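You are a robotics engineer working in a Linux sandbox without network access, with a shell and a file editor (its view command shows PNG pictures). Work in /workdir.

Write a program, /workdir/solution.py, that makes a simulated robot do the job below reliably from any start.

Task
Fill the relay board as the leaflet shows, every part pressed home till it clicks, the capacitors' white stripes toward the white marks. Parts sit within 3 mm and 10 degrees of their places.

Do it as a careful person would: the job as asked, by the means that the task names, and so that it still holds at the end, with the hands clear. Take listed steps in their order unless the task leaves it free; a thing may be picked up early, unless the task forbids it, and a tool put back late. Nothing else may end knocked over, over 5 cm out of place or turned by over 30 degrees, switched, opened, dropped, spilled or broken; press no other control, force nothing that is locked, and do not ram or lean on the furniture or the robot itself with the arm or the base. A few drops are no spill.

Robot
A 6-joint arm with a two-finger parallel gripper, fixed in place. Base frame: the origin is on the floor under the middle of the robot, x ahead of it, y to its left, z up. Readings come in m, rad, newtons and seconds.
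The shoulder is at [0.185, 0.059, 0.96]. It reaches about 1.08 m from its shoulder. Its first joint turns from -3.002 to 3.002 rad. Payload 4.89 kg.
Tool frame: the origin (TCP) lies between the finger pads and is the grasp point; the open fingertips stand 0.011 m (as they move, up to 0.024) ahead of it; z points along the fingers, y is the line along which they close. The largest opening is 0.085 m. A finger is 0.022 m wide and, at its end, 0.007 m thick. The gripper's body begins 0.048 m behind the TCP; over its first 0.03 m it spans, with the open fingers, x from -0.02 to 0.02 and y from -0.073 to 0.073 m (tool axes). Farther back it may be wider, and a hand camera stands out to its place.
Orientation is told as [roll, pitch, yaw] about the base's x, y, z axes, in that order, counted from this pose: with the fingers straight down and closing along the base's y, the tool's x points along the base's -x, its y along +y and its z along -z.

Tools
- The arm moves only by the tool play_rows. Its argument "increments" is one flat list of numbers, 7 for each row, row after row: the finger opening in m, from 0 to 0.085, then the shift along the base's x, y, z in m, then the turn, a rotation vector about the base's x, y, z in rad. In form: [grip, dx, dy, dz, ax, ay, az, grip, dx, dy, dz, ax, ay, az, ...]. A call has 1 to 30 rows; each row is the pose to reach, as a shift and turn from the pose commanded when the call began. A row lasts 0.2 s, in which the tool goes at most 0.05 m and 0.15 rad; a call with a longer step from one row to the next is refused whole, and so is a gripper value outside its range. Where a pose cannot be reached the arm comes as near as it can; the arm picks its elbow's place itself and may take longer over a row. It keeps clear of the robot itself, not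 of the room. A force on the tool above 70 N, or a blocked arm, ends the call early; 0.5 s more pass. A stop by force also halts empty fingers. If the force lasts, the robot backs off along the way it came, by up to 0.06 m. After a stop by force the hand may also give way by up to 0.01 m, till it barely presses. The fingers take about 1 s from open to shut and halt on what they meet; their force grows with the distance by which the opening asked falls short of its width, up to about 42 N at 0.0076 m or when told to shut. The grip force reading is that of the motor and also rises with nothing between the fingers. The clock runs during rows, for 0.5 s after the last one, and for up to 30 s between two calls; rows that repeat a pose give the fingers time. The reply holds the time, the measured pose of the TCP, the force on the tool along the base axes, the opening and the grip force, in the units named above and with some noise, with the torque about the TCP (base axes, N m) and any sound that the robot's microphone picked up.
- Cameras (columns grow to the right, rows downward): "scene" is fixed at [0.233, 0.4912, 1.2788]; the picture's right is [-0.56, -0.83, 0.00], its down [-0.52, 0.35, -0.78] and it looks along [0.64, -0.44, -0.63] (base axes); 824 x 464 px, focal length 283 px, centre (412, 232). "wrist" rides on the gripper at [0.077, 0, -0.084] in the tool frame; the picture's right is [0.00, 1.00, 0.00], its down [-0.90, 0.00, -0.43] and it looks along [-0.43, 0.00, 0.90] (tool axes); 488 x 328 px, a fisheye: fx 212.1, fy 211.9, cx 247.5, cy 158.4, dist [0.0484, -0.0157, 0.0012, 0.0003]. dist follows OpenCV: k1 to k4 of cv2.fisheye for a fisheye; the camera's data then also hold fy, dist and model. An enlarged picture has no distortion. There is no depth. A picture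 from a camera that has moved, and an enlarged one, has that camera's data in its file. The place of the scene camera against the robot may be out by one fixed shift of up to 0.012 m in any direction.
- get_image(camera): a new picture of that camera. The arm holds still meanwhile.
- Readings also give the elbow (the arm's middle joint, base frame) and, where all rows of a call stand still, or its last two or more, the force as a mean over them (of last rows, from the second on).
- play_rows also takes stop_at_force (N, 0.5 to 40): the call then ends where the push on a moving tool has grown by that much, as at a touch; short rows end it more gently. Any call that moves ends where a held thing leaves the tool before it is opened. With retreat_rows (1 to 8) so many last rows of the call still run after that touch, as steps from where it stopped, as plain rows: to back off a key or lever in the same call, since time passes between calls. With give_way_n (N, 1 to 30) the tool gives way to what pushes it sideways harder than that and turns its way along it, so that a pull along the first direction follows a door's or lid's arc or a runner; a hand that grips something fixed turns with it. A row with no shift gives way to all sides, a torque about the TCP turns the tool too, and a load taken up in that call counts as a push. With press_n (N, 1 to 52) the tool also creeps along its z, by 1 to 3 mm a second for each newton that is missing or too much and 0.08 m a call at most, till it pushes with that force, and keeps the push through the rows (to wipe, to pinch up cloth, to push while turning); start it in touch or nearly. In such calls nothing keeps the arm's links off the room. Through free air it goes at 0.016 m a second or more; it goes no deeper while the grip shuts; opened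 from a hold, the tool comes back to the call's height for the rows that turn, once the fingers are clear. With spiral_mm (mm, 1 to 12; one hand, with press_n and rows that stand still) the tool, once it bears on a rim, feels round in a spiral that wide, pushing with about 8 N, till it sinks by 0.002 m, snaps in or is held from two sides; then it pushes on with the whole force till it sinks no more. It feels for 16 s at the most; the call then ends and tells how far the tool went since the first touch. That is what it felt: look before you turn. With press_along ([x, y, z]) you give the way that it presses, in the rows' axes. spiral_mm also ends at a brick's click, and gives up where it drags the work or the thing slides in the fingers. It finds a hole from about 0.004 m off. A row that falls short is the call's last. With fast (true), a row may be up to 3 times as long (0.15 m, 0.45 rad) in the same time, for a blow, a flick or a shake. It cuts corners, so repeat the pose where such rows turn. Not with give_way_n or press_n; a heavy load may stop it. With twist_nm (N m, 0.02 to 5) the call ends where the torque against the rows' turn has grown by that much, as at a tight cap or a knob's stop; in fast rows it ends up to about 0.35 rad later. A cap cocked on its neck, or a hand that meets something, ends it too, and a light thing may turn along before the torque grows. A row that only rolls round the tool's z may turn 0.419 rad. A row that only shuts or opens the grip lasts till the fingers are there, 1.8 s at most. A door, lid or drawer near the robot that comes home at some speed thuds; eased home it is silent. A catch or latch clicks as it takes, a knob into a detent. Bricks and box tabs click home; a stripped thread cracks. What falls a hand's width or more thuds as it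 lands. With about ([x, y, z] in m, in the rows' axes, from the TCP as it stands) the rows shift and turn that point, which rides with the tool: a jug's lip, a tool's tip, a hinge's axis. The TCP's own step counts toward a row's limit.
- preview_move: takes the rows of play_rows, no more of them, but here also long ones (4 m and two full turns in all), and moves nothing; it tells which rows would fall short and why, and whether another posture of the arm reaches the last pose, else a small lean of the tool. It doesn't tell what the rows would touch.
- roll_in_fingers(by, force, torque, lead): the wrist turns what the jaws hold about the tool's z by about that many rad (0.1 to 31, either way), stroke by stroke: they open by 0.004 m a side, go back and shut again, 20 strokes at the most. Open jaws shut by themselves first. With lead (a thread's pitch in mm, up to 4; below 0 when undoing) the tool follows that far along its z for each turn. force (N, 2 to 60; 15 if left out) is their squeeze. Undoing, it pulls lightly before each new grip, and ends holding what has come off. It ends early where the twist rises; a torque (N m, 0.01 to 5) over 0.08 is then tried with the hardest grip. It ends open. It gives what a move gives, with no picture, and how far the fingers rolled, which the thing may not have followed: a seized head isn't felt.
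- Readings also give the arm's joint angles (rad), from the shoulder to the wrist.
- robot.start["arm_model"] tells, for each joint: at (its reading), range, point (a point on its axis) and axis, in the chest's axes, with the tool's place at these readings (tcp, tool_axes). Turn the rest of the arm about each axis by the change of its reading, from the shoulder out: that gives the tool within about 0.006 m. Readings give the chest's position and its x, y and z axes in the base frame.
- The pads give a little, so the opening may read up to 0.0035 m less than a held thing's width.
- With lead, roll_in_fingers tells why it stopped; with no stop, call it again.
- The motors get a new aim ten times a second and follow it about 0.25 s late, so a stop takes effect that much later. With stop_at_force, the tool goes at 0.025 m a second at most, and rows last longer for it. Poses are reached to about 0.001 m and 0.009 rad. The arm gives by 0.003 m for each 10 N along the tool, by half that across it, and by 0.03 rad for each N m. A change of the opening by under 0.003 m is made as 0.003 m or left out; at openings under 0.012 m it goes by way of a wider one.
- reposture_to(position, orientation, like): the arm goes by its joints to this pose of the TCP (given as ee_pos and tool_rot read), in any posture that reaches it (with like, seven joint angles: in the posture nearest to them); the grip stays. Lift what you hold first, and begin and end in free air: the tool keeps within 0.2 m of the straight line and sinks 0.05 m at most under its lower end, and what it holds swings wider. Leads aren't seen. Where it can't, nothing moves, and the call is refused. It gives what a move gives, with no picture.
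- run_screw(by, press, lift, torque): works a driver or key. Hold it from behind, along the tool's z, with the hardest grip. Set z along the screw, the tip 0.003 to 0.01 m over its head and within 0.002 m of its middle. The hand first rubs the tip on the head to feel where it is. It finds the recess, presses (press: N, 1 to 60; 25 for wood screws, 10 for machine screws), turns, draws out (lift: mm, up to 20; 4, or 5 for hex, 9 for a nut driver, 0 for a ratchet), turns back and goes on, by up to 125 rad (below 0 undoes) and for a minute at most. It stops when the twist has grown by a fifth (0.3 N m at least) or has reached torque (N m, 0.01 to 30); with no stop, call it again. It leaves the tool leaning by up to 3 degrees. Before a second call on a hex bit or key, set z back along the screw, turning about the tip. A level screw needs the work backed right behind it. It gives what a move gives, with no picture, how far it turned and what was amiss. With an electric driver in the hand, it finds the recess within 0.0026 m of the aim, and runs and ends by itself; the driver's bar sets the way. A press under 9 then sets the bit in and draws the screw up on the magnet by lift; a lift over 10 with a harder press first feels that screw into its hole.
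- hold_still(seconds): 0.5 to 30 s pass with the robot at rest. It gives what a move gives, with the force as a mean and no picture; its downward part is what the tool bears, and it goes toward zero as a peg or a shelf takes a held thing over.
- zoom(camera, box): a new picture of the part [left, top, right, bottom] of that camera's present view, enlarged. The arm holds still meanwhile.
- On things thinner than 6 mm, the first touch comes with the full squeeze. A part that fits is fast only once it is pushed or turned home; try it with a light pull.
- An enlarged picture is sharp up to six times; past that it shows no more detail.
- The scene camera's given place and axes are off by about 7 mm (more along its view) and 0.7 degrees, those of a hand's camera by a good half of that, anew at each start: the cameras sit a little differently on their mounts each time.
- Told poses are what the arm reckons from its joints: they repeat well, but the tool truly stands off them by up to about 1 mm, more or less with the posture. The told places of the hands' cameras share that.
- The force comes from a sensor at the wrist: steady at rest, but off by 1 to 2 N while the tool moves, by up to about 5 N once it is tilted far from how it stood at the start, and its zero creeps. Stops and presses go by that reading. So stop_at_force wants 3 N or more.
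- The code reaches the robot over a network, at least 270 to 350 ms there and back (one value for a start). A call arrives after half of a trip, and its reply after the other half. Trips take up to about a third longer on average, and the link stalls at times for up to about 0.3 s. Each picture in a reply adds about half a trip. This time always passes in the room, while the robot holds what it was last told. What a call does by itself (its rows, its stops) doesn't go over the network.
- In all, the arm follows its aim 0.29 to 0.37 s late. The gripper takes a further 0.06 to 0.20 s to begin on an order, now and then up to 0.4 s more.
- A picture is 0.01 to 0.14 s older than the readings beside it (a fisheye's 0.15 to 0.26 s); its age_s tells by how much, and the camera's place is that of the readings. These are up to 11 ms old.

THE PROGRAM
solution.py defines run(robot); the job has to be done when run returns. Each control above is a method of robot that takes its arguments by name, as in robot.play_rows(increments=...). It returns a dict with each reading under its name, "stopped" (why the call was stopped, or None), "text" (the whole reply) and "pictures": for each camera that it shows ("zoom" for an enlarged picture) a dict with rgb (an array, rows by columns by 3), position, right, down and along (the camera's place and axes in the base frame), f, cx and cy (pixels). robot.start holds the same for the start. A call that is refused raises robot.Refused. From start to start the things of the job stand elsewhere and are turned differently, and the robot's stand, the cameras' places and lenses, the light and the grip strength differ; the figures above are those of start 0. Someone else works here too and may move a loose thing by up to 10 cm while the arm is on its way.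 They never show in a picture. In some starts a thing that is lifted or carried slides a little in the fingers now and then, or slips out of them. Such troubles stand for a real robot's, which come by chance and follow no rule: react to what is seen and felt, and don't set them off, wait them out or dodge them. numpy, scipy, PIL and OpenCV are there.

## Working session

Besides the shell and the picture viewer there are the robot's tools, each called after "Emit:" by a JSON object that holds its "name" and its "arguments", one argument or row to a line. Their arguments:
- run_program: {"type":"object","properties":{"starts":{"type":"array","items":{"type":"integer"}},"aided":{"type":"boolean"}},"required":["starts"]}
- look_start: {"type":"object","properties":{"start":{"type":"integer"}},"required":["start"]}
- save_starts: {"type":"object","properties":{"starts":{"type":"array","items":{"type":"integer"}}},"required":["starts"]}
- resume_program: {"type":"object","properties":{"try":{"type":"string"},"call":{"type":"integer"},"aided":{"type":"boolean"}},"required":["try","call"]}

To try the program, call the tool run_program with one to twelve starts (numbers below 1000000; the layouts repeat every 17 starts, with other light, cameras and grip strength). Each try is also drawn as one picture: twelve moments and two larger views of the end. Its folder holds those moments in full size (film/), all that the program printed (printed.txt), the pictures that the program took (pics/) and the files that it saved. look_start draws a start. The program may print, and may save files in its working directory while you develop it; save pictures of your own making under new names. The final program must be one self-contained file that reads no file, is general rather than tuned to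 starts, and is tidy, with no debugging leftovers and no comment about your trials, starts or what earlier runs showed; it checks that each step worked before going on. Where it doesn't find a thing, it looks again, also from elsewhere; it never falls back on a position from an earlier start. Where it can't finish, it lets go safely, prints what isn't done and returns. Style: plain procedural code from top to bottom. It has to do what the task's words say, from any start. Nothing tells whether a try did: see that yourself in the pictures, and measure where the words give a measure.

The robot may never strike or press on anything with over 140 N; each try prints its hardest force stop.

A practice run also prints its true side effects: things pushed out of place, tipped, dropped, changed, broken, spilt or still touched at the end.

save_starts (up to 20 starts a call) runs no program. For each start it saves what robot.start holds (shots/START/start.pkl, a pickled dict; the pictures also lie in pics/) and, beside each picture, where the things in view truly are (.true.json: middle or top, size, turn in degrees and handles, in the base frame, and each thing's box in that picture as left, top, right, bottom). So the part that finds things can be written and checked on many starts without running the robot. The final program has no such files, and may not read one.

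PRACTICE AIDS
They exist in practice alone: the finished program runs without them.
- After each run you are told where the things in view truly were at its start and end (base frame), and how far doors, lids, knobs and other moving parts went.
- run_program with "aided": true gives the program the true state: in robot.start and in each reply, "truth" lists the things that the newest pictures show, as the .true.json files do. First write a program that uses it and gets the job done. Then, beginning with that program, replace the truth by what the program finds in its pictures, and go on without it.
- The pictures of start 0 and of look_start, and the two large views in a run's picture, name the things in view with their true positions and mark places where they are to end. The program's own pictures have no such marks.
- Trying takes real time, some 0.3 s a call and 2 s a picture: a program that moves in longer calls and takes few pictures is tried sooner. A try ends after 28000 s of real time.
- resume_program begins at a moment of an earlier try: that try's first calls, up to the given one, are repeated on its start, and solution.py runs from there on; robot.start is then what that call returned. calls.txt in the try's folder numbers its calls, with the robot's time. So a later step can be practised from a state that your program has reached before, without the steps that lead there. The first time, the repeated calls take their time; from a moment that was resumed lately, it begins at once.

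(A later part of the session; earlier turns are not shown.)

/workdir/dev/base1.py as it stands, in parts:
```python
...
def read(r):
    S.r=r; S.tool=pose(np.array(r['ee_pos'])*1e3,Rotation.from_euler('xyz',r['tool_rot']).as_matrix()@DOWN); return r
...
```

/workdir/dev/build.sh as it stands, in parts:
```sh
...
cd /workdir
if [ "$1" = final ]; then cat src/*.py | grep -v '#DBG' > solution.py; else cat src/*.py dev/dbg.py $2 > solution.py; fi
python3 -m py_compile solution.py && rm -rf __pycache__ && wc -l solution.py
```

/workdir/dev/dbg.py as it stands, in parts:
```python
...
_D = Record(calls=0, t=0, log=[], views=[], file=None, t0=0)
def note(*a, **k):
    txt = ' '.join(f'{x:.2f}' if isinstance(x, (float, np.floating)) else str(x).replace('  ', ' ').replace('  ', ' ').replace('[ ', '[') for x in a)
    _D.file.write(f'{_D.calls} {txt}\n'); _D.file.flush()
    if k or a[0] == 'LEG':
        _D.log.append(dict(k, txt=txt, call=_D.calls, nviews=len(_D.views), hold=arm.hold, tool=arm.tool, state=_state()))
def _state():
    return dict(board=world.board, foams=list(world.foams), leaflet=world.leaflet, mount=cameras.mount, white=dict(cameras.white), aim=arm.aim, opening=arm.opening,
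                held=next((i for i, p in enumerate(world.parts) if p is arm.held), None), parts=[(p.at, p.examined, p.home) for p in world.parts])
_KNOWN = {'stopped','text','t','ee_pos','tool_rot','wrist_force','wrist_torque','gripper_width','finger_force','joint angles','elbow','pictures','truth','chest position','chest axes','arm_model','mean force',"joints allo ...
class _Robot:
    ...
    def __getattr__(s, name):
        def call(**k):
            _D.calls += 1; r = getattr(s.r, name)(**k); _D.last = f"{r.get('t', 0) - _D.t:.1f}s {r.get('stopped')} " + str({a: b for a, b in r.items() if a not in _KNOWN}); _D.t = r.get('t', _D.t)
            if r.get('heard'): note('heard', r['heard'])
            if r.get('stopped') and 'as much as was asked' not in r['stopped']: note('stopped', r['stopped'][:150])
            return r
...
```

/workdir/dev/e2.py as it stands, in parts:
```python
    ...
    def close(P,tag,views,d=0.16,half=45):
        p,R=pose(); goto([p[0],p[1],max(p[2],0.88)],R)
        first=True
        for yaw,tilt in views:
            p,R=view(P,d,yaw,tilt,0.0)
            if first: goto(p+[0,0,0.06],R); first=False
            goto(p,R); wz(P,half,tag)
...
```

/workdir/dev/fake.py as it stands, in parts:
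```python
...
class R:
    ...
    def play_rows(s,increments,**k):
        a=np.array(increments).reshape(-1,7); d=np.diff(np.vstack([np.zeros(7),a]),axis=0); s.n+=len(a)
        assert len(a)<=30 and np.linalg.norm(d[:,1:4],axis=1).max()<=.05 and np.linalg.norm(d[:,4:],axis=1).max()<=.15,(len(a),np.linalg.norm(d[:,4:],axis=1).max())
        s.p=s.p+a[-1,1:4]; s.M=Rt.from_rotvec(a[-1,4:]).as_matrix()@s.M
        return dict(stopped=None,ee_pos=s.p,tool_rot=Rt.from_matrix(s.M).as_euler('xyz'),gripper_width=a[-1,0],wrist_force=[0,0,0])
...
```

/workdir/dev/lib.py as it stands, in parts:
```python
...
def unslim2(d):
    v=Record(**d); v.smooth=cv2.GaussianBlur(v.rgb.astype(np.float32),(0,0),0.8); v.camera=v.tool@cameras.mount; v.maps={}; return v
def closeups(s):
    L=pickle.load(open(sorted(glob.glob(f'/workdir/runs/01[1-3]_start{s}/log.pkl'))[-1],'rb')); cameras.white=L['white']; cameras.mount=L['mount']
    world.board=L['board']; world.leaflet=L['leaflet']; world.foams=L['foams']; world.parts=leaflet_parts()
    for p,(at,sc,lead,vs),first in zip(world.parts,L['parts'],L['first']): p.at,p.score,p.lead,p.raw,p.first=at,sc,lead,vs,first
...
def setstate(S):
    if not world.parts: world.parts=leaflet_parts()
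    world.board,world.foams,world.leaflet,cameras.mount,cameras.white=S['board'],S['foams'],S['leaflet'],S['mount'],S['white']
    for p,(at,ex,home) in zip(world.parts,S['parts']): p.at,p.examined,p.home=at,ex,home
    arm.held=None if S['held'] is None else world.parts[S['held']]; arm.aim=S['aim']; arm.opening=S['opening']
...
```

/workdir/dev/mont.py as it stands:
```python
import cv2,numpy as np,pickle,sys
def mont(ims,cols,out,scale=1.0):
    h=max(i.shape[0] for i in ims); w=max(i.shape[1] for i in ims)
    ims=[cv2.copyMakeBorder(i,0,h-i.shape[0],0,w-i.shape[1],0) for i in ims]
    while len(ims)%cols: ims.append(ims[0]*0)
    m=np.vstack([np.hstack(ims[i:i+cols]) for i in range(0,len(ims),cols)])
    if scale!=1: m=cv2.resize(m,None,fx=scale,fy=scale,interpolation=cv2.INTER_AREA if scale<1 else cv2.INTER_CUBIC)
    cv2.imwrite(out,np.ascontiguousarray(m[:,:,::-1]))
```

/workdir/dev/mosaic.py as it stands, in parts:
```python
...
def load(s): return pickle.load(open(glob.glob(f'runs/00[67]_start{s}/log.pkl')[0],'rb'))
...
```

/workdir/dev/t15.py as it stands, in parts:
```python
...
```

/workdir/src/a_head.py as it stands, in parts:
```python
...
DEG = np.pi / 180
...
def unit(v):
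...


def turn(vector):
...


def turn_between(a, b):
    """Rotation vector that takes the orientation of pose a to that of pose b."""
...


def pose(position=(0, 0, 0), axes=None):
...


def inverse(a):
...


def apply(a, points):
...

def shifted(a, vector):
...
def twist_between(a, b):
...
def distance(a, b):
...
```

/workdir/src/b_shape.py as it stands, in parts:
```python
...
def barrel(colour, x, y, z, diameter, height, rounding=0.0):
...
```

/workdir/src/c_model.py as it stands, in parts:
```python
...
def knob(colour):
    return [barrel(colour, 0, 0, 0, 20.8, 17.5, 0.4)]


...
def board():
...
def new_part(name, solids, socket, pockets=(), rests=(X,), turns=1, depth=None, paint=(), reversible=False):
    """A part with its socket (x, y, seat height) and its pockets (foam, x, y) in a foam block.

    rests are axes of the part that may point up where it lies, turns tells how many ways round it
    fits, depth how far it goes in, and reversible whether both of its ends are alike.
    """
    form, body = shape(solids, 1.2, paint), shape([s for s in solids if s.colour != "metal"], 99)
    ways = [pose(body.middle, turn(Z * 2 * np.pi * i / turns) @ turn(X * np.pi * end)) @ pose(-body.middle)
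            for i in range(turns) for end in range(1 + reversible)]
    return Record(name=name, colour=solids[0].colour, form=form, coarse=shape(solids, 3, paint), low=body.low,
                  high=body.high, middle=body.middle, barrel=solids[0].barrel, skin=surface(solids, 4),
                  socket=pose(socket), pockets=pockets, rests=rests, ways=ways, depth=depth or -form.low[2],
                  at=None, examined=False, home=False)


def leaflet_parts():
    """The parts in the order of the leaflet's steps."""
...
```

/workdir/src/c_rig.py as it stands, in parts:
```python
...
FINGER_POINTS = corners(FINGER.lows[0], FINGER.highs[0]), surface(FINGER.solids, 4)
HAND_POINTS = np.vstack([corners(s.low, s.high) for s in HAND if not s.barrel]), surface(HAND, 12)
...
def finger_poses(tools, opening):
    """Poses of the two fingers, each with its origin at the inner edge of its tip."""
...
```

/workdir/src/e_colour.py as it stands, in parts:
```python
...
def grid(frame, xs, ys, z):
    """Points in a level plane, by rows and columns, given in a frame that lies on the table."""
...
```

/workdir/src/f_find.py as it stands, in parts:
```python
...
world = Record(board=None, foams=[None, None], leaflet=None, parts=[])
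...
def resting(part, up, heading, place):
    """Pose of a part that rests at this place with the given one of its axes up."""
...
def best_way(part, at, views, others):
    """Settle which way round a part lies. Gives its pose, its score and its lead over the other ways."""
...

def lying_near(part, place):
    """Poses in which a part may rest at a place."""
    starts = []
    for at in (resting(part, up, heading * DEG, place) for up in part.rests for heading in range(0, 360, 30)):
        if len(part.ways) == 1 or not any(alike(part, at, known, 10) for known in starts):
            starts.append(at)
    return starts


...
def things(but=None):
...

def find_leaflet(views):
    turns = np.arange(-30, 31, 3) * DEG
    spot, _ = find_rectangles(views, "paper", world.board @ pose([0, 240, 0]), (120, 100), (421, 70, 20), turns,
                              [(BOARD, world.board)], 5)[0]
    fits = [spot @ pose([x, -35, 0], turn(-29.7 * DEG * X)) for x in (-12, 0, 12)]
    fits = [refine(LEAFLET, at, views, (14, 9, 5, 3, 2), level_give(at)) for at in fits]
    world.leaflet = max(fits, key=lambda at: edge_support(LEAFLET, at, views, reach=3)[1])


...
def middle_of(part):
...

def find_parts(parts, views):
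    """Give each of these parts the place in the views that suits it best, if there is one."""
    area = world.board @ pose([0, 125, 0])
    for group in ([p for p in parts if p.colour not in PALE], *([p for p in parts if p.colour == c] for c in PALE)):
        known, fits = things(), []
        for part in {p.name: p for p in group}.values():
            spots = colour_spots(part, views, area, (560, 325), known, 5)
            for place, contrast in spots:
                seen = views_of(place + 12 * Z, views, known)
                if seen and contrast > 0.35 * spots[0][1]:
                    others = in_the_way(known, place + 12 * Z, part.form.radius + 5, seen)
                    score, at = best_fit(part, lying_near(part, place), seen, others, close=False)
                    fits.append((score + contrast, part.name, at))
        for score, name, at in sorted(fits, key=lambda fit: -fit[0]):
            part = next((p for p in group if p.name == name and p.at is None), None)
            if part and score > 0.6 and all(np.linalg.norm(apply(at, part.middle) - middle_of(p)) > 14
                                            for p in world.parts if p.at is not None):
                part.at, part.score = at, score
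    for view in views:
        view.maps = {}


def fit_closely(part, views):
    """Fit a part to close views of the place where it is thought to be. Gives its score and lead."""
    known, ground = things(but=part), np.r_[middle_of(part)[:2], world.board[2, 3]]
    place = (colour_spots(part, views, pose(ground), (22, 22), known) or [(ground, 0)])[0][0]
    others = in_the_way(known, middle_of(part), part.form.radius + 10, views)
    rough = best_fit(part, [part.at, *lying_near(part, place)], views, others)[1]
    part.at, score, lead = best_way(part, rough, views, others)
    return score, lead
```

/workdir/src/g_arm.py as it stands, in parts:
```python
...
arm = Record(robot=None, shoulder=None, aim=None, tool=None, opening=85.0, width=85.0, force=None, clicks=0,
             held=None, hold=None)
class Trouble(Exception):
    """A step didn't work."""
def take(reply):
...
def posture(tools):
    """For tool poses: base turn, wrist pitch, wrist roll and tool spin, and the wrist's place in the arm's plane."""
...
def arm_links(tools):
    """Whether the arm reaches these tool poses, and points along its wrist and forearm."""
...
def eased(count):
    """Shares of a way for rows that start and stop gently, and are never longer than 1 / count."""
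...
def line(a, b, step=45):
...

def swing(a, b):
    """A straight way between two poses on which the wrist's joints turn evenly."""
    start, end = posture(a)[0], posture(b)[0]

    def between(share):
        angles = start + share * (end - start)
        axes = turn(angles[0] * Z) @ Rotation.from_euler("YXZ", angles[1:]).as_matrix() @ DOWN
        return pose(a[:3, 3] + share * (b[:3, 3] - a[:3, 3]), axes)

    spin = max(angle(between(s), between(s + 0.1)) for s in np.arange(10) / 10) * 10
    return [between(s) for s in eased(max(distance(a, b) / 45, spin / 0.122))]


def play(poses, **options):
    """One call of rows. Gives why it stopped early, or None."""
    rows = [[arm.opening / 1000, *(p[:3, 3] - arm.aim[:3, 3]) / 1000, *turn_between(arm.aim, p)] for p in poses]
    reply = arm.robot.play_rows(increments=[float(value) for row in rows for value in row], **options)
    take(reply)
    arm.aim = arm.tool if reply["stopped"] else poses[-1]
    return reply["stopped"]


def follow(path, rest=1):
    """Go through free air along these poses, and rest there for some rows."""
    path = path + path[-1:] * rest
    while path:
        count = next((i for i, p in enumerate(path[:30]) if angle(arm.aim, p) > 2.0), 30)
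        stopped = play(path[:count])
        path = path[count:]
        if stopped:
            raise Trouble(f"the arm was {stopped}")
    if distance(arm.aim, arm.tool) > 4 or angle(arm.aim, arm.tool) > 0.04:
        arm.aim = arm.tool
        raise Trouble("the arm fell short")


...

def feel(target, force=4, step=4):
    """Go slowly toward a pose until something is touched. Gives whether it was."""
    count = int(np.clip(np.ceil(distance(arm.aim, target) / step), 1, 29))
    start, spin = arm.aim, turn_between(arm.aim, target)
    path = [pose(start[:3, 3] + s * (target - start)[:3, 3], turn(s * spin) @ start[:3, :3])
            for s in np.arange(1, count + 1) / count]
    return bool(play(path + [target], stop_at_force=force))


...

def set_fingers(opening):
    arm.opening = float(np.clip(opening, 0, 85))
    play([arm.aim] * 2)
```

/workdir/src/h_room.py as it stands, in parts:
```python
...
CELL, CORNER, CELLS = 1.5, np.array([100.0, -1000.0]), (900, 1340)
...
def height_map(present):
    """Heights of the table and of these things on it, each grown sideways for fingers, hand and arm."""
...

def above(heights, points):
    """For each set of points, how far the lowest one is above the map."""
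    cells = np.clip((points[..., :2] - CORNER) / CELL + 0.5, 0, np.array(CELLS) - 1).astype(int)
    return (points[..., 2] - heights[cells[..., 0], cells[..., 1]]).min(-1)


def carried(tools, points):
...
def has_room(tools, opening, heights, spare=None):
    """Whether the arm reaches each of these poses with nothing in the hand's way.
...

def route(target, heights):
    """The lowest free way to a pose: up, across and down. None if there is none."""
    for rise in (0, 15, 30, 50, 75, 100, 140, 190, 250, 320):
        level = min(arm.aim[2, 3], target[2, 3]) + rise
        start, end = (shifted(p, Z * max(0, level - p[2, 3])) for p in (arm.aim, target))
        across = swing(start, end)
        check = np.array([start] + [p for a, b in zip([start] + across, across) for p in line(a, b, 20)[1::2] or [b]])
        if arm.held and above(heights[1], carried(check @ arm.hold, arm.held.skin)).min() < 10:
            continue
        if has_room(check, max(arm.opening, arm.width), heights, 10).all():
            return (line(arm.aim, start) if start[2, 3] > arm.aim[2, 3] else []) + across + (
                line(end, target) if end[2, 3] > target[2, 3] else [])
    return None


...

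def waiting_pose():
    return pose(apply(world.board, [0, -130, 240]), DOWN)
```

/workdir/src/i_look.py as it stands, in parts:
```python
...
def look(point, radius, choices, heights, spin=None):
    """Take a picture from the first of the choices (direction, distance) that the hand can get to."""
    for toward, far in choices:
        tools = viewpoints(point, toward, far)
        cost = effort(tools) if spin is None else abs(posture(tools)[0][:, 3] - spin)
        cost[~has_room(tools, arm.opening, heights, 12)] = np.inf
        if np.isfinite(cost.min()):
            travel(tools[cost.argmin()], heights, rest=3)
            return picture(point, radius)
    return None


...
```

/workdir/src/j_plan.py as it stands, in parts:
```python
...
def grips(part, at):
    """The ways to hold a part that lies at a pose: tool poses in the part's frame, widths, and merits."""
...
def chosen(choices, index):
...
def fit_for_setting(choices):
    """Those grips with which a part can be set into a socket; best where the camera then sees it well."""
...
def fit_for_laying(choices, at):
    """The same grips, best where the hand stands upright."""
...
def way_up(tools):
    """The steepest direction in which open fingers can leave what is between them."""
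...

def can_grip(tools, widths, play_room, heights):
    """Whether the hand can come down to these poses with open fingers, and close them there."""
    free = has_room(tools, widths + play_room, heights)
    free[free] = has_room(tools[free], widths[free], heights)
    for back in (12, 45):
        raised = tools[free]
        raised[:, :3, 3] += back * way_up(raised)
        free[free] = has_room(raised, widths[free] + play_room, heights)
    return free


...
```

```bash
cd /workdir && python3 - <<'E'
def sub(path,old,new):
    s=open(path).read(); assert old in s,(path,old); open(path,'w').write(s.replace(old,new))
def cut(path,a,b,new):
    s=open(path).read(); i=s.index(a); j=s.index(b,i) if b else len(s); open(path,'w').write(s[:i]+new+s[j:])
sub('src/c_model.py','barrel(colour, 0, 0, 0, 20.8, 17.5, 0.4)','barrel(colour, 0, 0, 0, 20.5, 17.5, 0.4)')
sub('src/c_model.py','at=None, examined=False, home=False)','at=None, last_seen=None, home=False)')
# ---- arm
cut('src/g_arm.py','def play(','def follow(','''def play(poses, **options):
    """One call of rows. Gives why it stopped early, or None."""
    rows = [[arm.opening / 1000, *(p[:3, 3] - arm.aim[:3, 3]) / 1000, *turn_between(arm.aim, p)] for p in poses]
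    width = arm.width
    reply = arm.robot.play_rows(increments=[float(value) for row in rows for value in row], **options)
    take(reply)
    arm.aim = arm.tool if reply["stopped"] else poses[-1]
    if arm.held and (arm.width < width - 4 or "left the tool" in str(reply["stopped"])):
        lose(arm.held, arm.tool[:3, 3])
        arm.held = None
        raise Trouble("it slipped out of the fingers")
    return reply["stopped"]


''')
sub('src/g_arm.py','''        arm.aim = arm.tool
        raise Trouble("the arm fell short")''','''        note("short", twist_between(arm.aim, arm.tool), posture(arm.aim)[0], _D.joints)  #DBG
        arm.aim = arm.tool
        raise Trouble("the arm fell short")''')
cut('src/g_arm.py','def feel(','def set_fingers(','''def feel(target, force, step=4.5, start=None):
    """Go slowly to a pose, by way of start if given, until the force grows by so much. Gives whether it did."""
    path = [] if start is None else line(arm.aim, start, 3)
    start = arm.aim if start is None else start
    count = int(np.clip(np.ceil(distance(start, target) / step), 1, 29 - len(path)))
    shift, spin = (target - start)[:3, 3], turn_between(start, target)
    path += [pose(start[:3, 3] + s * shift, turn(s * spin) @ start[:3, :3]) for s in np.arange(1, count + 1) / count]
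    return bool(play(path + [target], stop_at_force=force))


''')
sub('src/g_arm.py','''def swing(a, b):''','''def swing(a, b, step):''')
sub('src/g_arm.py','eased(max(distance(a, b) / 45, spin / 0.122))','eased(max(distance(a, b) / step, spin / 0.122))')
# ---- routes
cut('src/h_room.py','def route(','def waiting_pose(','''def route(origin, target, heights):
    """The lowest free way between two poses: up, across and down. None if there is none."""
    for rise in (0, 12, 24, 36, 50, 70, 100, 140, 190, 250, 320):
        level = min(origin[2, 3], target[2, 3]) + rise
        start, end = (shifted(p, Z * max(0, level - p[2, 3])) for p in (origin, target))
        across = swing(start, end, 30 if arm.held else 45)
        check = np.array([start] + [p for a, b in zip([start] + across, across) for p in line(a, b, 20)[1::2] or [b]])
        if arm.held and above(heights[1], carried(check @ arm.hold, arm.held.skin)).min() < 7:
            continue
        if has_room(check, max(arm.opening, arm.width), heights, 9).all():
            return (line(origin, start, 30) if start[2, 3] > origin[2, 3] else []) + across + (
                line(end, target, 30) if end[2, 3] > target[2, 3] else [])
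    return None


def drawn_in(tool):
    """The same pose, but well within the arm's reach and above everything on the table."""
    middle = waiting_pose()
    return pose((tool[:3, 3] * (X + Y) + middle[:3, 3] * (X + Y + 2 * Z)) / 2, tool[:3, :3])


def find_way(target, heights):
    """A free way from where the arm is: direct if there is one, else by way of poses nearer to the robot."""
    first, last = drawn_in(arm.aim), drawn_in(target)
    for stops in ([], [first], [last], [first, last], [first, waiting_pose(), last]):
        pieces = [route(a, b, heights) for a, b in zip([arm.aim] + stops, stops + [target])]
        if all(pieces):
            return sum(pieces, [])
    return None


def travel(target, heights, rest=1):
    path = find_way(target, heights)
    if path is None:
        raise Trouble("there is no free way")
    follow(path, rest)


''')
sub('src/h_room.py','''def above(heights, points):
    """For each set of points, how far the lowest one is above the map."""
    cells = np.clip((points[..., :2] - CORNER) / CELL + 0.5, 0, np.array(CELLS) - 1).astype(int)
    return (points[..., 2] - heights[cells[..., 0], cells[..., 1]]).min(-1)
''','''def height_at(heights, points):
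    cells = np.clip((points[..., :2] - CORNER) / CELL + 0.5, 0, np.array(CELLS) - 1).astype(int)
    return heights[cells[..., 0], cells[..., 1]]


def above(heights, points):
    """For each set of points, how far the lowest one is above the map."""
    return (points[..., 2] - height_at(heights, points)).min(-1)
''')
sub('src/i_look.py','''        if np.isfinite(cost.min()):
            travel(tools[cost.argmin()], heights, rest=3)
''','''        path = np.isfinite(cost.min()) and find_way(tools[cost.argmin()], heights)
        if path:
            follow(path, rest=3)
''')
sub('src/f_find.py','''def find_parts(parts, views):''','''def lose(part, near):
    """Forget how a part lies; it is to be looked for near this point."""
    part.at, part.last_seen = None, near


def find_parts(parts, views):''')
sub('dev/dbg.py',"_D.t = r.get('t', _D.t)\n","_D.t = r.get('t', _D.t); _D.joints = r.get('joint angles')\n")
sub('dev/dbg.py',"(p.at, p.examined, p.home)","(p.at, p.last_seen, p.home)")
sub('dev/lib.py',"p.at,p.examined,p.home=at,ex,home","p.at,p.last_seen,p.home=at,ex,home")
# ---- planner
cut('src/j_plan.py','def can_grip(',None,'''def can_grip(tools, widths, spare, heights):
    """Whether the hand can come down to these poses with its fingers so much wider, and close them there."""
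    free = has_room(tools, widths + spare, heights)
    free[free] = has_room(tools[free], widths[free], heights)
    raised = tools[free]
    raised[:, :3, 3] += 25 * way_up(raised)
    free[free] = has_room(raised, widths[free] + spare, heights)
    return free


def batches(choices):
    """The grips in lots, the best first."""
    order = np.argsort(-choices.merits)
    return (chosen(choices, order[i:i + 250]) for i in range(0, len(order), 250))


def best_leg(choices, at, goals, heights, spares=(12, 6), heights_at_start=None):
    """The best grip that has room both where the part lies and at one of the goals; None if none has."""
    for spare in spares:
        for batch in batches(choices):
            batch = chosen(batch, can_grip(at @ batch.tools, batch.widths, spare, heights_at_start or heights))
            merits = np.array([np.where(can_grip(goal @ batch.tools, batch.widths, 7, heights), batch.merits
                                        - 0.02 * abs(posture(goal @ batch.tools)[0][:, 3]), -np.inf) for goal in goals])
            if np.isfinite(merits).any():
                goal, best = np.unravel_index(merits.argmax(), merits.shape)
                return Record(grip=batch.tools[best], width=batch.widths[best], opening=batch.widths[best] + spare,
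                              goal=goals[goal], merit=merits.max())
    return None


def socket_goals(part):
    return [world.board @ part.socket @ way for way in part.ways if way[2, 2] > 0]


def pocket_goals(part):
    """The part's poses in the free pockets of the foam blocks."""
    goals = [world.foams[side] @ pose([x, y, 18], turn(Z * a)) for side, x, y in part.pockets for a in (0, np.pi)]
    return [goal for goal in goals if all(np.linalg.norm(middle_of(p) - goal[:3, 3]) > 45
                                          for p in loose_parts() if p is not part)]


def free_places(near, heights):
    """Free places on the table, clear of its front edge and of the leaflet; the handiest first."""
    places = grid(world.board, np.arange(-440, 441, 20), np.arange(-160, 141, 20), 0).reshape(-1, 3)
    places = places[above(heights[2], places[:, None]) > -1]
    cost = np.linalg.norm(places - near, axis=1) + 0.3 * np.linalg.norm(places - world.board[:3, 3], axis=1)
    result = []
    for place in places[np.argsort(cost)]:
        if all(np.linalg.norm(place - known) > 35 for known in result):
            result.append(place)
    return result[:25]


def onward_grip(part, up, goals, heights):
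    """The best grip with which a part that rests on the table with this axis up can be set into one of the goals."""
    level = resting(part, up, 0, world.board[:3, 3])
    choices = fit_for_setting(grips(part, level))
    tips = np.concatenate([carried(f, FINGER_POINTS[0]) for f in finger_poses(level @ choices.tools, choices.widths)], 1)
    for batch in batches(chosen(choices, tips[..., 2].min(1) > world.board[2, 3] + 1.5)):
        good = np.any([can_grip(goal @ batch.tools, batch.widths, 7, heights) for goal in goals], 0)
        if good.any():
            return chosen(batch, good.argmax())
    return None


def laying_grips(part, heights, askew):
    """Grips that have room where the part lies. Askew ones turn it into line as the fingers close."""
    for yaw in (8, -8, 16, -16, 28, -28) if askew else (0,):
        at = pose(middle_of(part), turn(Z * yaw * DEG)) @ pose(-middle_of(part)) @ part.at
        choices, spares = fit_for_laying(grips(part, at), at), np.array([12, 6]) + 0.5 * abs(yaw)
        for batch in batches(choices):
            batch = chosen(batch, can_grip(at @ batch.tools, batch.widths, spares[1], heights))
            if len(batch.tools):
                yield at, batch, spares


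def laying_leg(part, up, onward, heights, askew):
    """A leg that lays the part on a free place with this axis up, turned so that the onward grip has room."""
    spots = []
    for place in free_places(middle_of(part), heights):
        rests = np.array([resting(part, up, heading * DEG, place) for heading in range(0, 360, 15)])
        good = np.ones(len(rests), bool) if onward is None else can_grip(
            rests @ onward.tools, np.full(len(rests), onward.widths), 16, heights)
        good &= np.roll(good, 1) & np.roll(good, -1)
        spots += [rests[good][::1 + good.sum() // 8]] if good.any() else []
        if len(spots) == 4:
            break
    for at, batch, spares in laying_grips(part, heights, askew):
        batch = chosen(batch, batch.tools[:, :3, 2] @ up < -0.55)
        for rests in spots if len(batch.tools) else []:
            leg = best_leg(batch, at, rests, heights, spares)
            if leg:
                leg.grip = inverse(part.at) @ at @ leg.grip
                return leg
    return None


def resting_ways(part):
    """Axes that may point up when the part is laid down; those nearest to how it lies now come first."""
    up = part.at[2, :3]
    sides = [turn(Z * a * DEG) @ unit(up * (X + Y) + 1e-3 * X) for a in (0, 50, -50)] if part.barrel else [X, -X, Y, -Y]
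    ways = sides if part.pockets else [Z] + sides * (part.name != "fuse cover")
    return sorted((way for way in ways if way @ up > -0.3), key=lambda way: -way @ up)


def plan(part, heights):
    """The next leg of a part's way: into its socket, into a foam pocket, or to a better place on the table."""
    if part.ways[-1][2, 2] < 0 and part.at[2, 2] < 0:
        part.at = part.at @ part.ways[-1]
    setting, options = fit_for_setting(grips(part, part.at)), []
    for kind, goals in (("socket", socket_goals(part)), ("pocket", pocket_goals(part))):
        leg = goals and best_leg(setting, part.at, goals, heights)
        if leg:
            return kind, leg
        for up in resting_ways(part) if goals else []:
            onward = onward_grip(part, up, goals, heights)
            leg = onward and laying_leg(part, up, onward, heights, askew=False)
            if leg:
                return "table", leg
            options += [(up, onward)] if onward else []
    for up, onward in options[:2]:
        leg = laying_leg(part, up, onward, heights, askew=True)
        if leg:
            return "table", leg
    return None, None


''')
sub('src/j_plan.py','def best_leg(choices, at, goals, heights, spares=(12, 6), heights_at_start=None):','def best_leg(choices, at, goals, heights, spares=(12, 6)):')
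sub('src/j_plan.py','spare, heights_at_start or heights))','spare, heights))')
sub('src/f_find.py','''def find_leaflet(''','''def loose_parts():
    return [part for part in world.parts if part.at is not None and not part.home]


def find_leaflet(''')
sub('src/f_find.py','''def lying_near(''','''def rested(part, at):
    """The pose in which a part lies flat on the table, if this one is hardly another."""
    up = at[2, :3]
    flat = unit(up * (X + Y)) if part.barrel and abs(up[2]) < 0.7 else np.sign(up) * (abs(up) == abs(up).max())
    level = pose(axes=at[:3, :3] @ turn(np.cross(flat, up)))
    level[:3, 3] = apply(at, part.middle) - apply(level, part.middle)
    drop = apply(level, part.middle)[2] - apply(resting(part, flat, 0, world.board[:3, 3]), part.middle)[2]
    return shifted(level, -drop * Z) if flat @ up > np.cos(4 * DEG) and drop < 1.2 else at


def lying_near(''')
sub('src/f_find.py','''    part.at, score, lead = best_way(part, rough, views, others)
''','''    at, score, lead = best_way(part, rough, views, others)
    part.at = rested(part, at)
''')
E
cat > dev/t18.py <<'E'
# refit close-ups of run 011 and store as worldN.pkl
from t4 import *
def unslim3(d):
    v=unslim2(d); v.hand=[]; return v
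for s in map(int,sys.argv[1:]):
    L=closeups(s); o=[]
    for p in world.parts:
        if not p.raw: continue
        p.at=p.first; sc,lead=fit_closely(p,[unslim3(d) for d in p.raw]); o.append(f'{sc:.1f}/{min(lead,.99)*100:.0f}'+('' if abs(p.at[2,2])<1e-4 or abs(p.at[2,2])>.99999 else '~'))
    print(s,' '.join(o)); pickle.dump((world.board,world.leaflet,world.foams,[p.at for p in world.parts]),open(f'dev/world{s}.pkl','wb'))
E
export OMP_NUM_THREADS=1 OPENBLAS_NUM_THREADS=1; (python3 dev/t18.py 1 2 3 > v/o1.txt 2>&1 &  python3 dev/t18.py 4 5 6 > v/o2.txt 2>&1; wait); cat v/o1.txt v/o2.txt
(python3 dev/t15.py 0 1 2 3 4 5 6 7 8 > v/o1.txt 2>&1 &  python3 dev/t15.py 9 10 11 12 13 14 15 16 > v/o2.txt 2>&1; wait); cat v/o1.txt v/o2.txt
```

```text
Traceback (most recent call last):
  File "/workdir/dev/t18.py", line 6, in <module>
    L=closeups(s); o=[]
  File "/workdir/dev/lib.py", line 71, in closeups
    L=pickle.load(open(sorted(glob.glob(f'/workdir/runs/01[1-3]_start{s}/log.pkl'))[-1],'rb')); cameras.white=L['white']; cameras.mount=L['mount']
                                                                                                              ~^^^^^^^^^
KeyError: 'white'
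4 1.3/13 1.3/13~ 1.3/20 0.7/11~ 1.2/45 1.5/65 1.5/55 1.5/68 1.2/99 0.9/62 1.3/9 1.4/19 1.1/11 1.9/99 1.3/99 1.4/23 1.3/20 1.4/32
5 1.3/16 1.2/18 1.2/10 1.2/17 1.4/50 1.5/58~ 1.5/65 1.5/67 1.0/97 1.2/79 1.2/9 1.2/7 1.0/13 1.9/99 1.1/99 1.4/26 1.4/25 0.6/4~
6 1.3/18 1.2/8 1.4/23 1.1/16 1.4/99~ 1.4/64 1.5/67 1.6/70 1.0/99 1.1/91 1.4/14 1.4/18 1.1/8 1.8/99 1.1/99 1.4/21 1.4/26 1.5/30
0 s50 s50 t>s50 s50c t>s50 tL>s50 s50 t>s50 s0 t!>s50 tL>s50(21s) s55 tL>s50(7s) s15 s0 tL>s40c s40c t>s40c 42s
1 s50 t>s50 s50 t>s50 s50 s40c s55 s55 s0 s50 s50 s55 tL>s50(6s) s0 s0 t>s40c s40c s30c 15s
2 s50 t>s50 s55 s55 s50c s55 t>s50 t!>s50 s0 t>s50 tL!>s50 s50 t>s55 s45 s15 t>s40c t>s40c s55 15s
3 t>s50 s50 tL!>s50 s50 s50 t>s50 t>s50 s50 s0 s50 s50 FAIL:capacitor(16s) tL>s50(8s) s0 s0 s50c tL>s40c t!>s50 34s
4 t>s50 t>s50 s55 tL>s50 t>s50(5s) s50 t>s50 s50 s15c tL>s50 tL>s50 s55 tL>s50(5s) s0 s0 s40c t>s40c s40c 24s
5 tL>s50 tL>s50 s55 s55 FAIL:yellow fuse(6s) s55! s45c s50 s0 t>s50 s55 s55 p55>s0(7s) s0 s0 s45c s30c s50 23s
6 s50 s55 t>s50 t>s50 tL>s50 tL>s50 s45c t>s50 t>s0 t>s50 s50 s50 tL>s50(7s) s0 s0 tL!>s45c s30c t>s45c 20s
7 s50 s55 s55 s55 s55 t>s50 s55 s50 s0 t>s50 s50 s50 s35c s45 s0 t>s40c s45c s50 10s
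8 s50 s50 s50 s50 s45c s55 tL>s50 t>s50 s0 t>s50 t>s50 s55 s30c s0 s15 t>s40c s50 s45 15s
9 s55 t>s50 tL>s50 tL!>s50 s55 tL>s50 s55 s55 s30 t>s50 s50 tL>s50 tL>s50 s0 s0 FAIL:2-way plug(4s) s40c s40c 19s
10 s55 s50 s40c s50 t>s50 t!>s50 s50 t>s50 s0 s50 s40c! s45 tL>s50(9s) s0 s0 tL>s40c s30c s40c 20s
11 s50 s55 t>s50 s50 s55 s55 s55 t!>s50 s15 s50 s55 t!>s50 tL>s50(4s) s0 s0 s40c t>s40c s40c 14s
12 s50 s50 t>s50 s55 s50c t!>s50 s50 tL>s50 s0 t>s50 s35c! s50 tL>s50 s0 s0 t>s40c t>s40c s55c 12s
13 t!>s50 t>s50 t>s50 tL>s50 s40c s50 tL>s55 s50 s0 t>s50 s50 t>s50 tL>s50(5s) s0 s0 t>s40c s30c t!>s40c 19s
14 s55 tL>s50 tL>s50 t>s50 s55 s50 s50 tL!>s50 s15c s50 s50 s55 p50c>s0(8s) s0 s0 t>s30c t>s40c t>s40c 19s
15 t>s50 tL!>s50 s50 t>s50 s50 t>s50 t>s50 s40c s0 s50 s50 t>s50 t>tL>s50(15s) s0 s0 s40c s40c s50c 29s
16 s50 t>s50 s45c s50 s55 tL>s50 s55 t!>s50 s0 s50 s50 t>s50 tL>s50(7s) s0 s0 s40c t>s50 t>s45 22s
```

```bash
cd /workdir && sed -i "s#runs/01\[1-3\]_start#runs/011_start#" dev/lib.py && cat > dev/t17.py <<'E'
from t4 import *
for s,i in ((5,4),(9,15),(3,11)):
    world.board,world.leaflet,world.foams,ats=pickle.load(open(f'dev/world{s}.pkl','rb')); world.parts=leaflet_parts()
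    for p,at in zip(world.parts,ats): p.at=at
    p=world.parts[i]; b=inverse(world.board); h=height_map(things(but=p))
    print(s,p.name,middle_of(p),apply(b,middle_of(p)),'up',p.at[2,:3],'axis',(b@p.at)[:3,2],'leaflet',(b@world.leaflet)[:3,3],(b@world.leaflet)[:3,0])
    for yaw in (0,5,-5,10,-10,16,-16,22,-22,28,-28,36,-36):
        at = pose(middle_of(p), turn(Z * yaw * DEG)) @ pose(-middle_of(p)) @ p.at
        g=grips(p,at); T=at@g.tools
        r,links=arm_links(T); f=finger_poses(T,g.widths+6); m=np.minimum(*(above(h[0],carried(a,FINGER_POINTS[1])) for a in f)); hm=above(h[1],carried(T,HAND_POINTS[1])); lk=above(h[2],links)>55
        print(yaw,'n',len(T),'reach',r.sum(),'links',(r&lk).sum(),'hand',(r&(hm>6)).sum(),'fing',(r&(m>1.3)).sum(),'hand+fing',(r&(hm>6)&(m>1.3)).sum(),'grip6',can_grip(T,g.widths,6+abs(yaw)/2,h).sum(),'best',m[r].max().round(1))
E
export OMP_NUM_THREADS=1 OPENBLAS_NUM_THREADS=1; python3 dev/t18.py 1 2 3;  python3 dev/t17.py
```

```text
1 1.0/19 1.2/20 1.3/8~ 1.3/20 1.4/65 1.3/59 1.6/74 1.5/72 0.9/94 0.9/73 1.4/15 1.3/14 1.1/17 1.9/99 1.1/99 1.4/21~ 1.4/26 1.4/30
2 1.3/12 1.4/17 1.2/9 1.4/19 1.4/62 1.4/65 1.4/28~ 1.3/55~ 0.9/90 1.1/88 1.2/10 1.3/5 0.9/10~ 1.7/99 1.0/99 1.3/24~ 1.4/21 1.3/23
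3 1.3/19~ 1.2/16 1.1/11 1.3/12~ 1.4/62 1.6/70 1.5/71 1.1/99 0.7/78 1.5/18 1.3/22 1.0/8 2.0/99 1.1/99 1.3/19 1.3/24 1.5/27~
5 yellow fuse [1031.26  344.31  744.92] [-264.96  280.72    5.4 ] up [ 1.  0. -0.] axis [ 0.68 -0.73 -0.  ] leaflet [ -0.17 187.94   6.69] [ 1.  0. -0.]
0 n 3978 reach 884 links 768 hand 0 fing 0 hand+fing 0 grip6 0 best -167.5
5 n 3978 reach 836 links 772 hand 0 fing 0 hand+fing 0 grip6 0 best -173.4
-5 n 3978 reach 908 links 752 hand 0 fing 0 hand+fing 0 grip6 0 best -158.4
10 n 3978 reach 762 links 736 hand 0 fing 0 hand+fing 0 grip6 0 best -180.5
-10 n 3978 reach 928 links 756 hand 0 fing 0 hand+fing 0 grip6 0 best -149.2
16 n 3978 reach 628 links 628 hand 0 fing 0 hand+fing 0 grip6 0 best -187.3
-16 n 3978 reach 686 links 599 hand 0 fing 0 hand+fing 0 grip6 0 best -138.7
22 n 3978 reach 346 links 346 hand 0 fing 0 hand+fing 0 grip6 0 best -197.0
-22 n 3978 reach 477 links 389 hand 0 fing 0 hand+fing 0 grip6 0 best -127.5
28 n 3978 reach 48 links 48 hand 0 fing 0 hand+fing 0 grip6 0 best 1.3
-28 n 3978 reach 473 links 384 hand 0 fing 0 hand+fing 0 grip6 0 best -117.0
36 n 3978 reach 150 links 150 hand 0 fing 0 hand+fing 0 grip6 0 best 1.3
-36 n 3978 reach 460 links 371 hand 0 fing 0 hand+fing 0 grip6 0 best -103.9
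9 2-way plug [718.4  -75.97 748.83] [158.13  19.16   8.99] up [ 0.01 -1.    0.01] axis [0.16 0.99 0.01] leaflet [ -1.48 187.96   5.9 ] [1.   0.01 0.  ]
0 n 4794 reach 2570 links 2570 hand 2013 fing 0 hand+fing 0 grip6 0 best -3.6
5 n 4794 reach 3331 links 3331 hand 2766 fing 0 hand+fing 0 grip6 0 best -2.0
-5 n 4794 reach 2575 links 2575 hand 2003 fing 0 hand+fing 0 grip6 0 best -4.4
10 n 4794 reach 4012 links 4012 hand 3290 fing 2 hand+fing 2 grip6 2 best 1.7
-10 n 4794 reach 2586 links 2586 hand 2017 fing 0 hand+fing 0 grip6 0 best -6.2
16 n 4794 reach 4314 links 4314 hand 3445 fing 0 hand+fing 0 grip6 0 best -2.1
-16 n 4794 reach 2609 links 2609 hand 2017 fing 0 hand+fing 0 grip6 0 best -6.6
22 n 4794 reach 4539 links 4539 hand 3384 fing 0 hand+fing 0 grip6 0 best -3.9
-22 n 4794 reach 3182 links 3182 hand 2541 fing 0 hand+fing 0 grip6 0 best -6.0
28 n 4794 reach 4760 links 4760 hand 3187 fing 0 hand+fing 0 grip6 0 best -5.4
-28 n 4794 reach 4208 links 4208 hand 3137 fing 0 hand+fing 0 grip6 0 best -6.0
36 n 4794 reach 4794 links 4794 hand 3229 fing 0 hand+fing 0 grip6 0 best -6.6
-36 n 4794 reach 4600 links 4600 hand 3246 fing 0 hand+fing 0 grip6 0 best -5.6
3 capacitor [765.28  32.37 752.12] [-51.48 164.77  12.28] up [-0.73 -0.69  0.  ] axis [ 1.   -0.02 -0.  ] leaflet [ 17.8  179.39   4.45] [ 1.   -0.02  0.  ]
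0 n 19514 reach 19117 links 19056 hand 1143 fing 167 hand+fing 86 grip6 79 best 13.6
5 n 19514 reach 19118 links 19056 hand 1198 fing 138 hand+fing 76 grip6 67 best 13.6
-5 n 19514 reach 19121 links 19056 hand 1174 fing 144 hand+fing 82 grip6 64 best 13.6
10 n 19514 reach 19301 links 19233 hand 1452 fing 269 hand+fing 175 grip6 97 best 13.6
-10 n 19514 reach 19127 links 19056 hand 1349 fing 170 hand+fing 116 grip6 44 best 13.6
16 n 19514 reach 19383 links 19000 hand 1525 fing 308 hand+fing 204 grip6 100 best 13.6
-16 n 19514 reach 19132 links 18688 hand 1427 fing 198 hand+fing 149 grip6 55 best 10.6
22 n 19514 reach 19326 links 18460 hand 1503 fing 294 hand+fing 197 grip6 82 best 10.6
-22 n 19514 reach 19236 links 18541 hand 1514 fing 230 hand+fing 168 grip6 58 best 6.4
28 n 19514 reach 19048 links 17972 hand 1809 fing 404 hand+fing 299 grip6 64 best 8.8
-28 n 19514 reach 19014 links 18263 hand 1816 fing 378 hand+fing 285 grip6 62 best 8.8
36 n 19514 reach 18241 links 17031 hand 2323 fing 568 hand+fing 387 grip6 112 best 10.2
-36 n 19514 reach 18714 links 17768 hand 2266 fing 574 hand+fing 371 grip6 103 best 10.5
```

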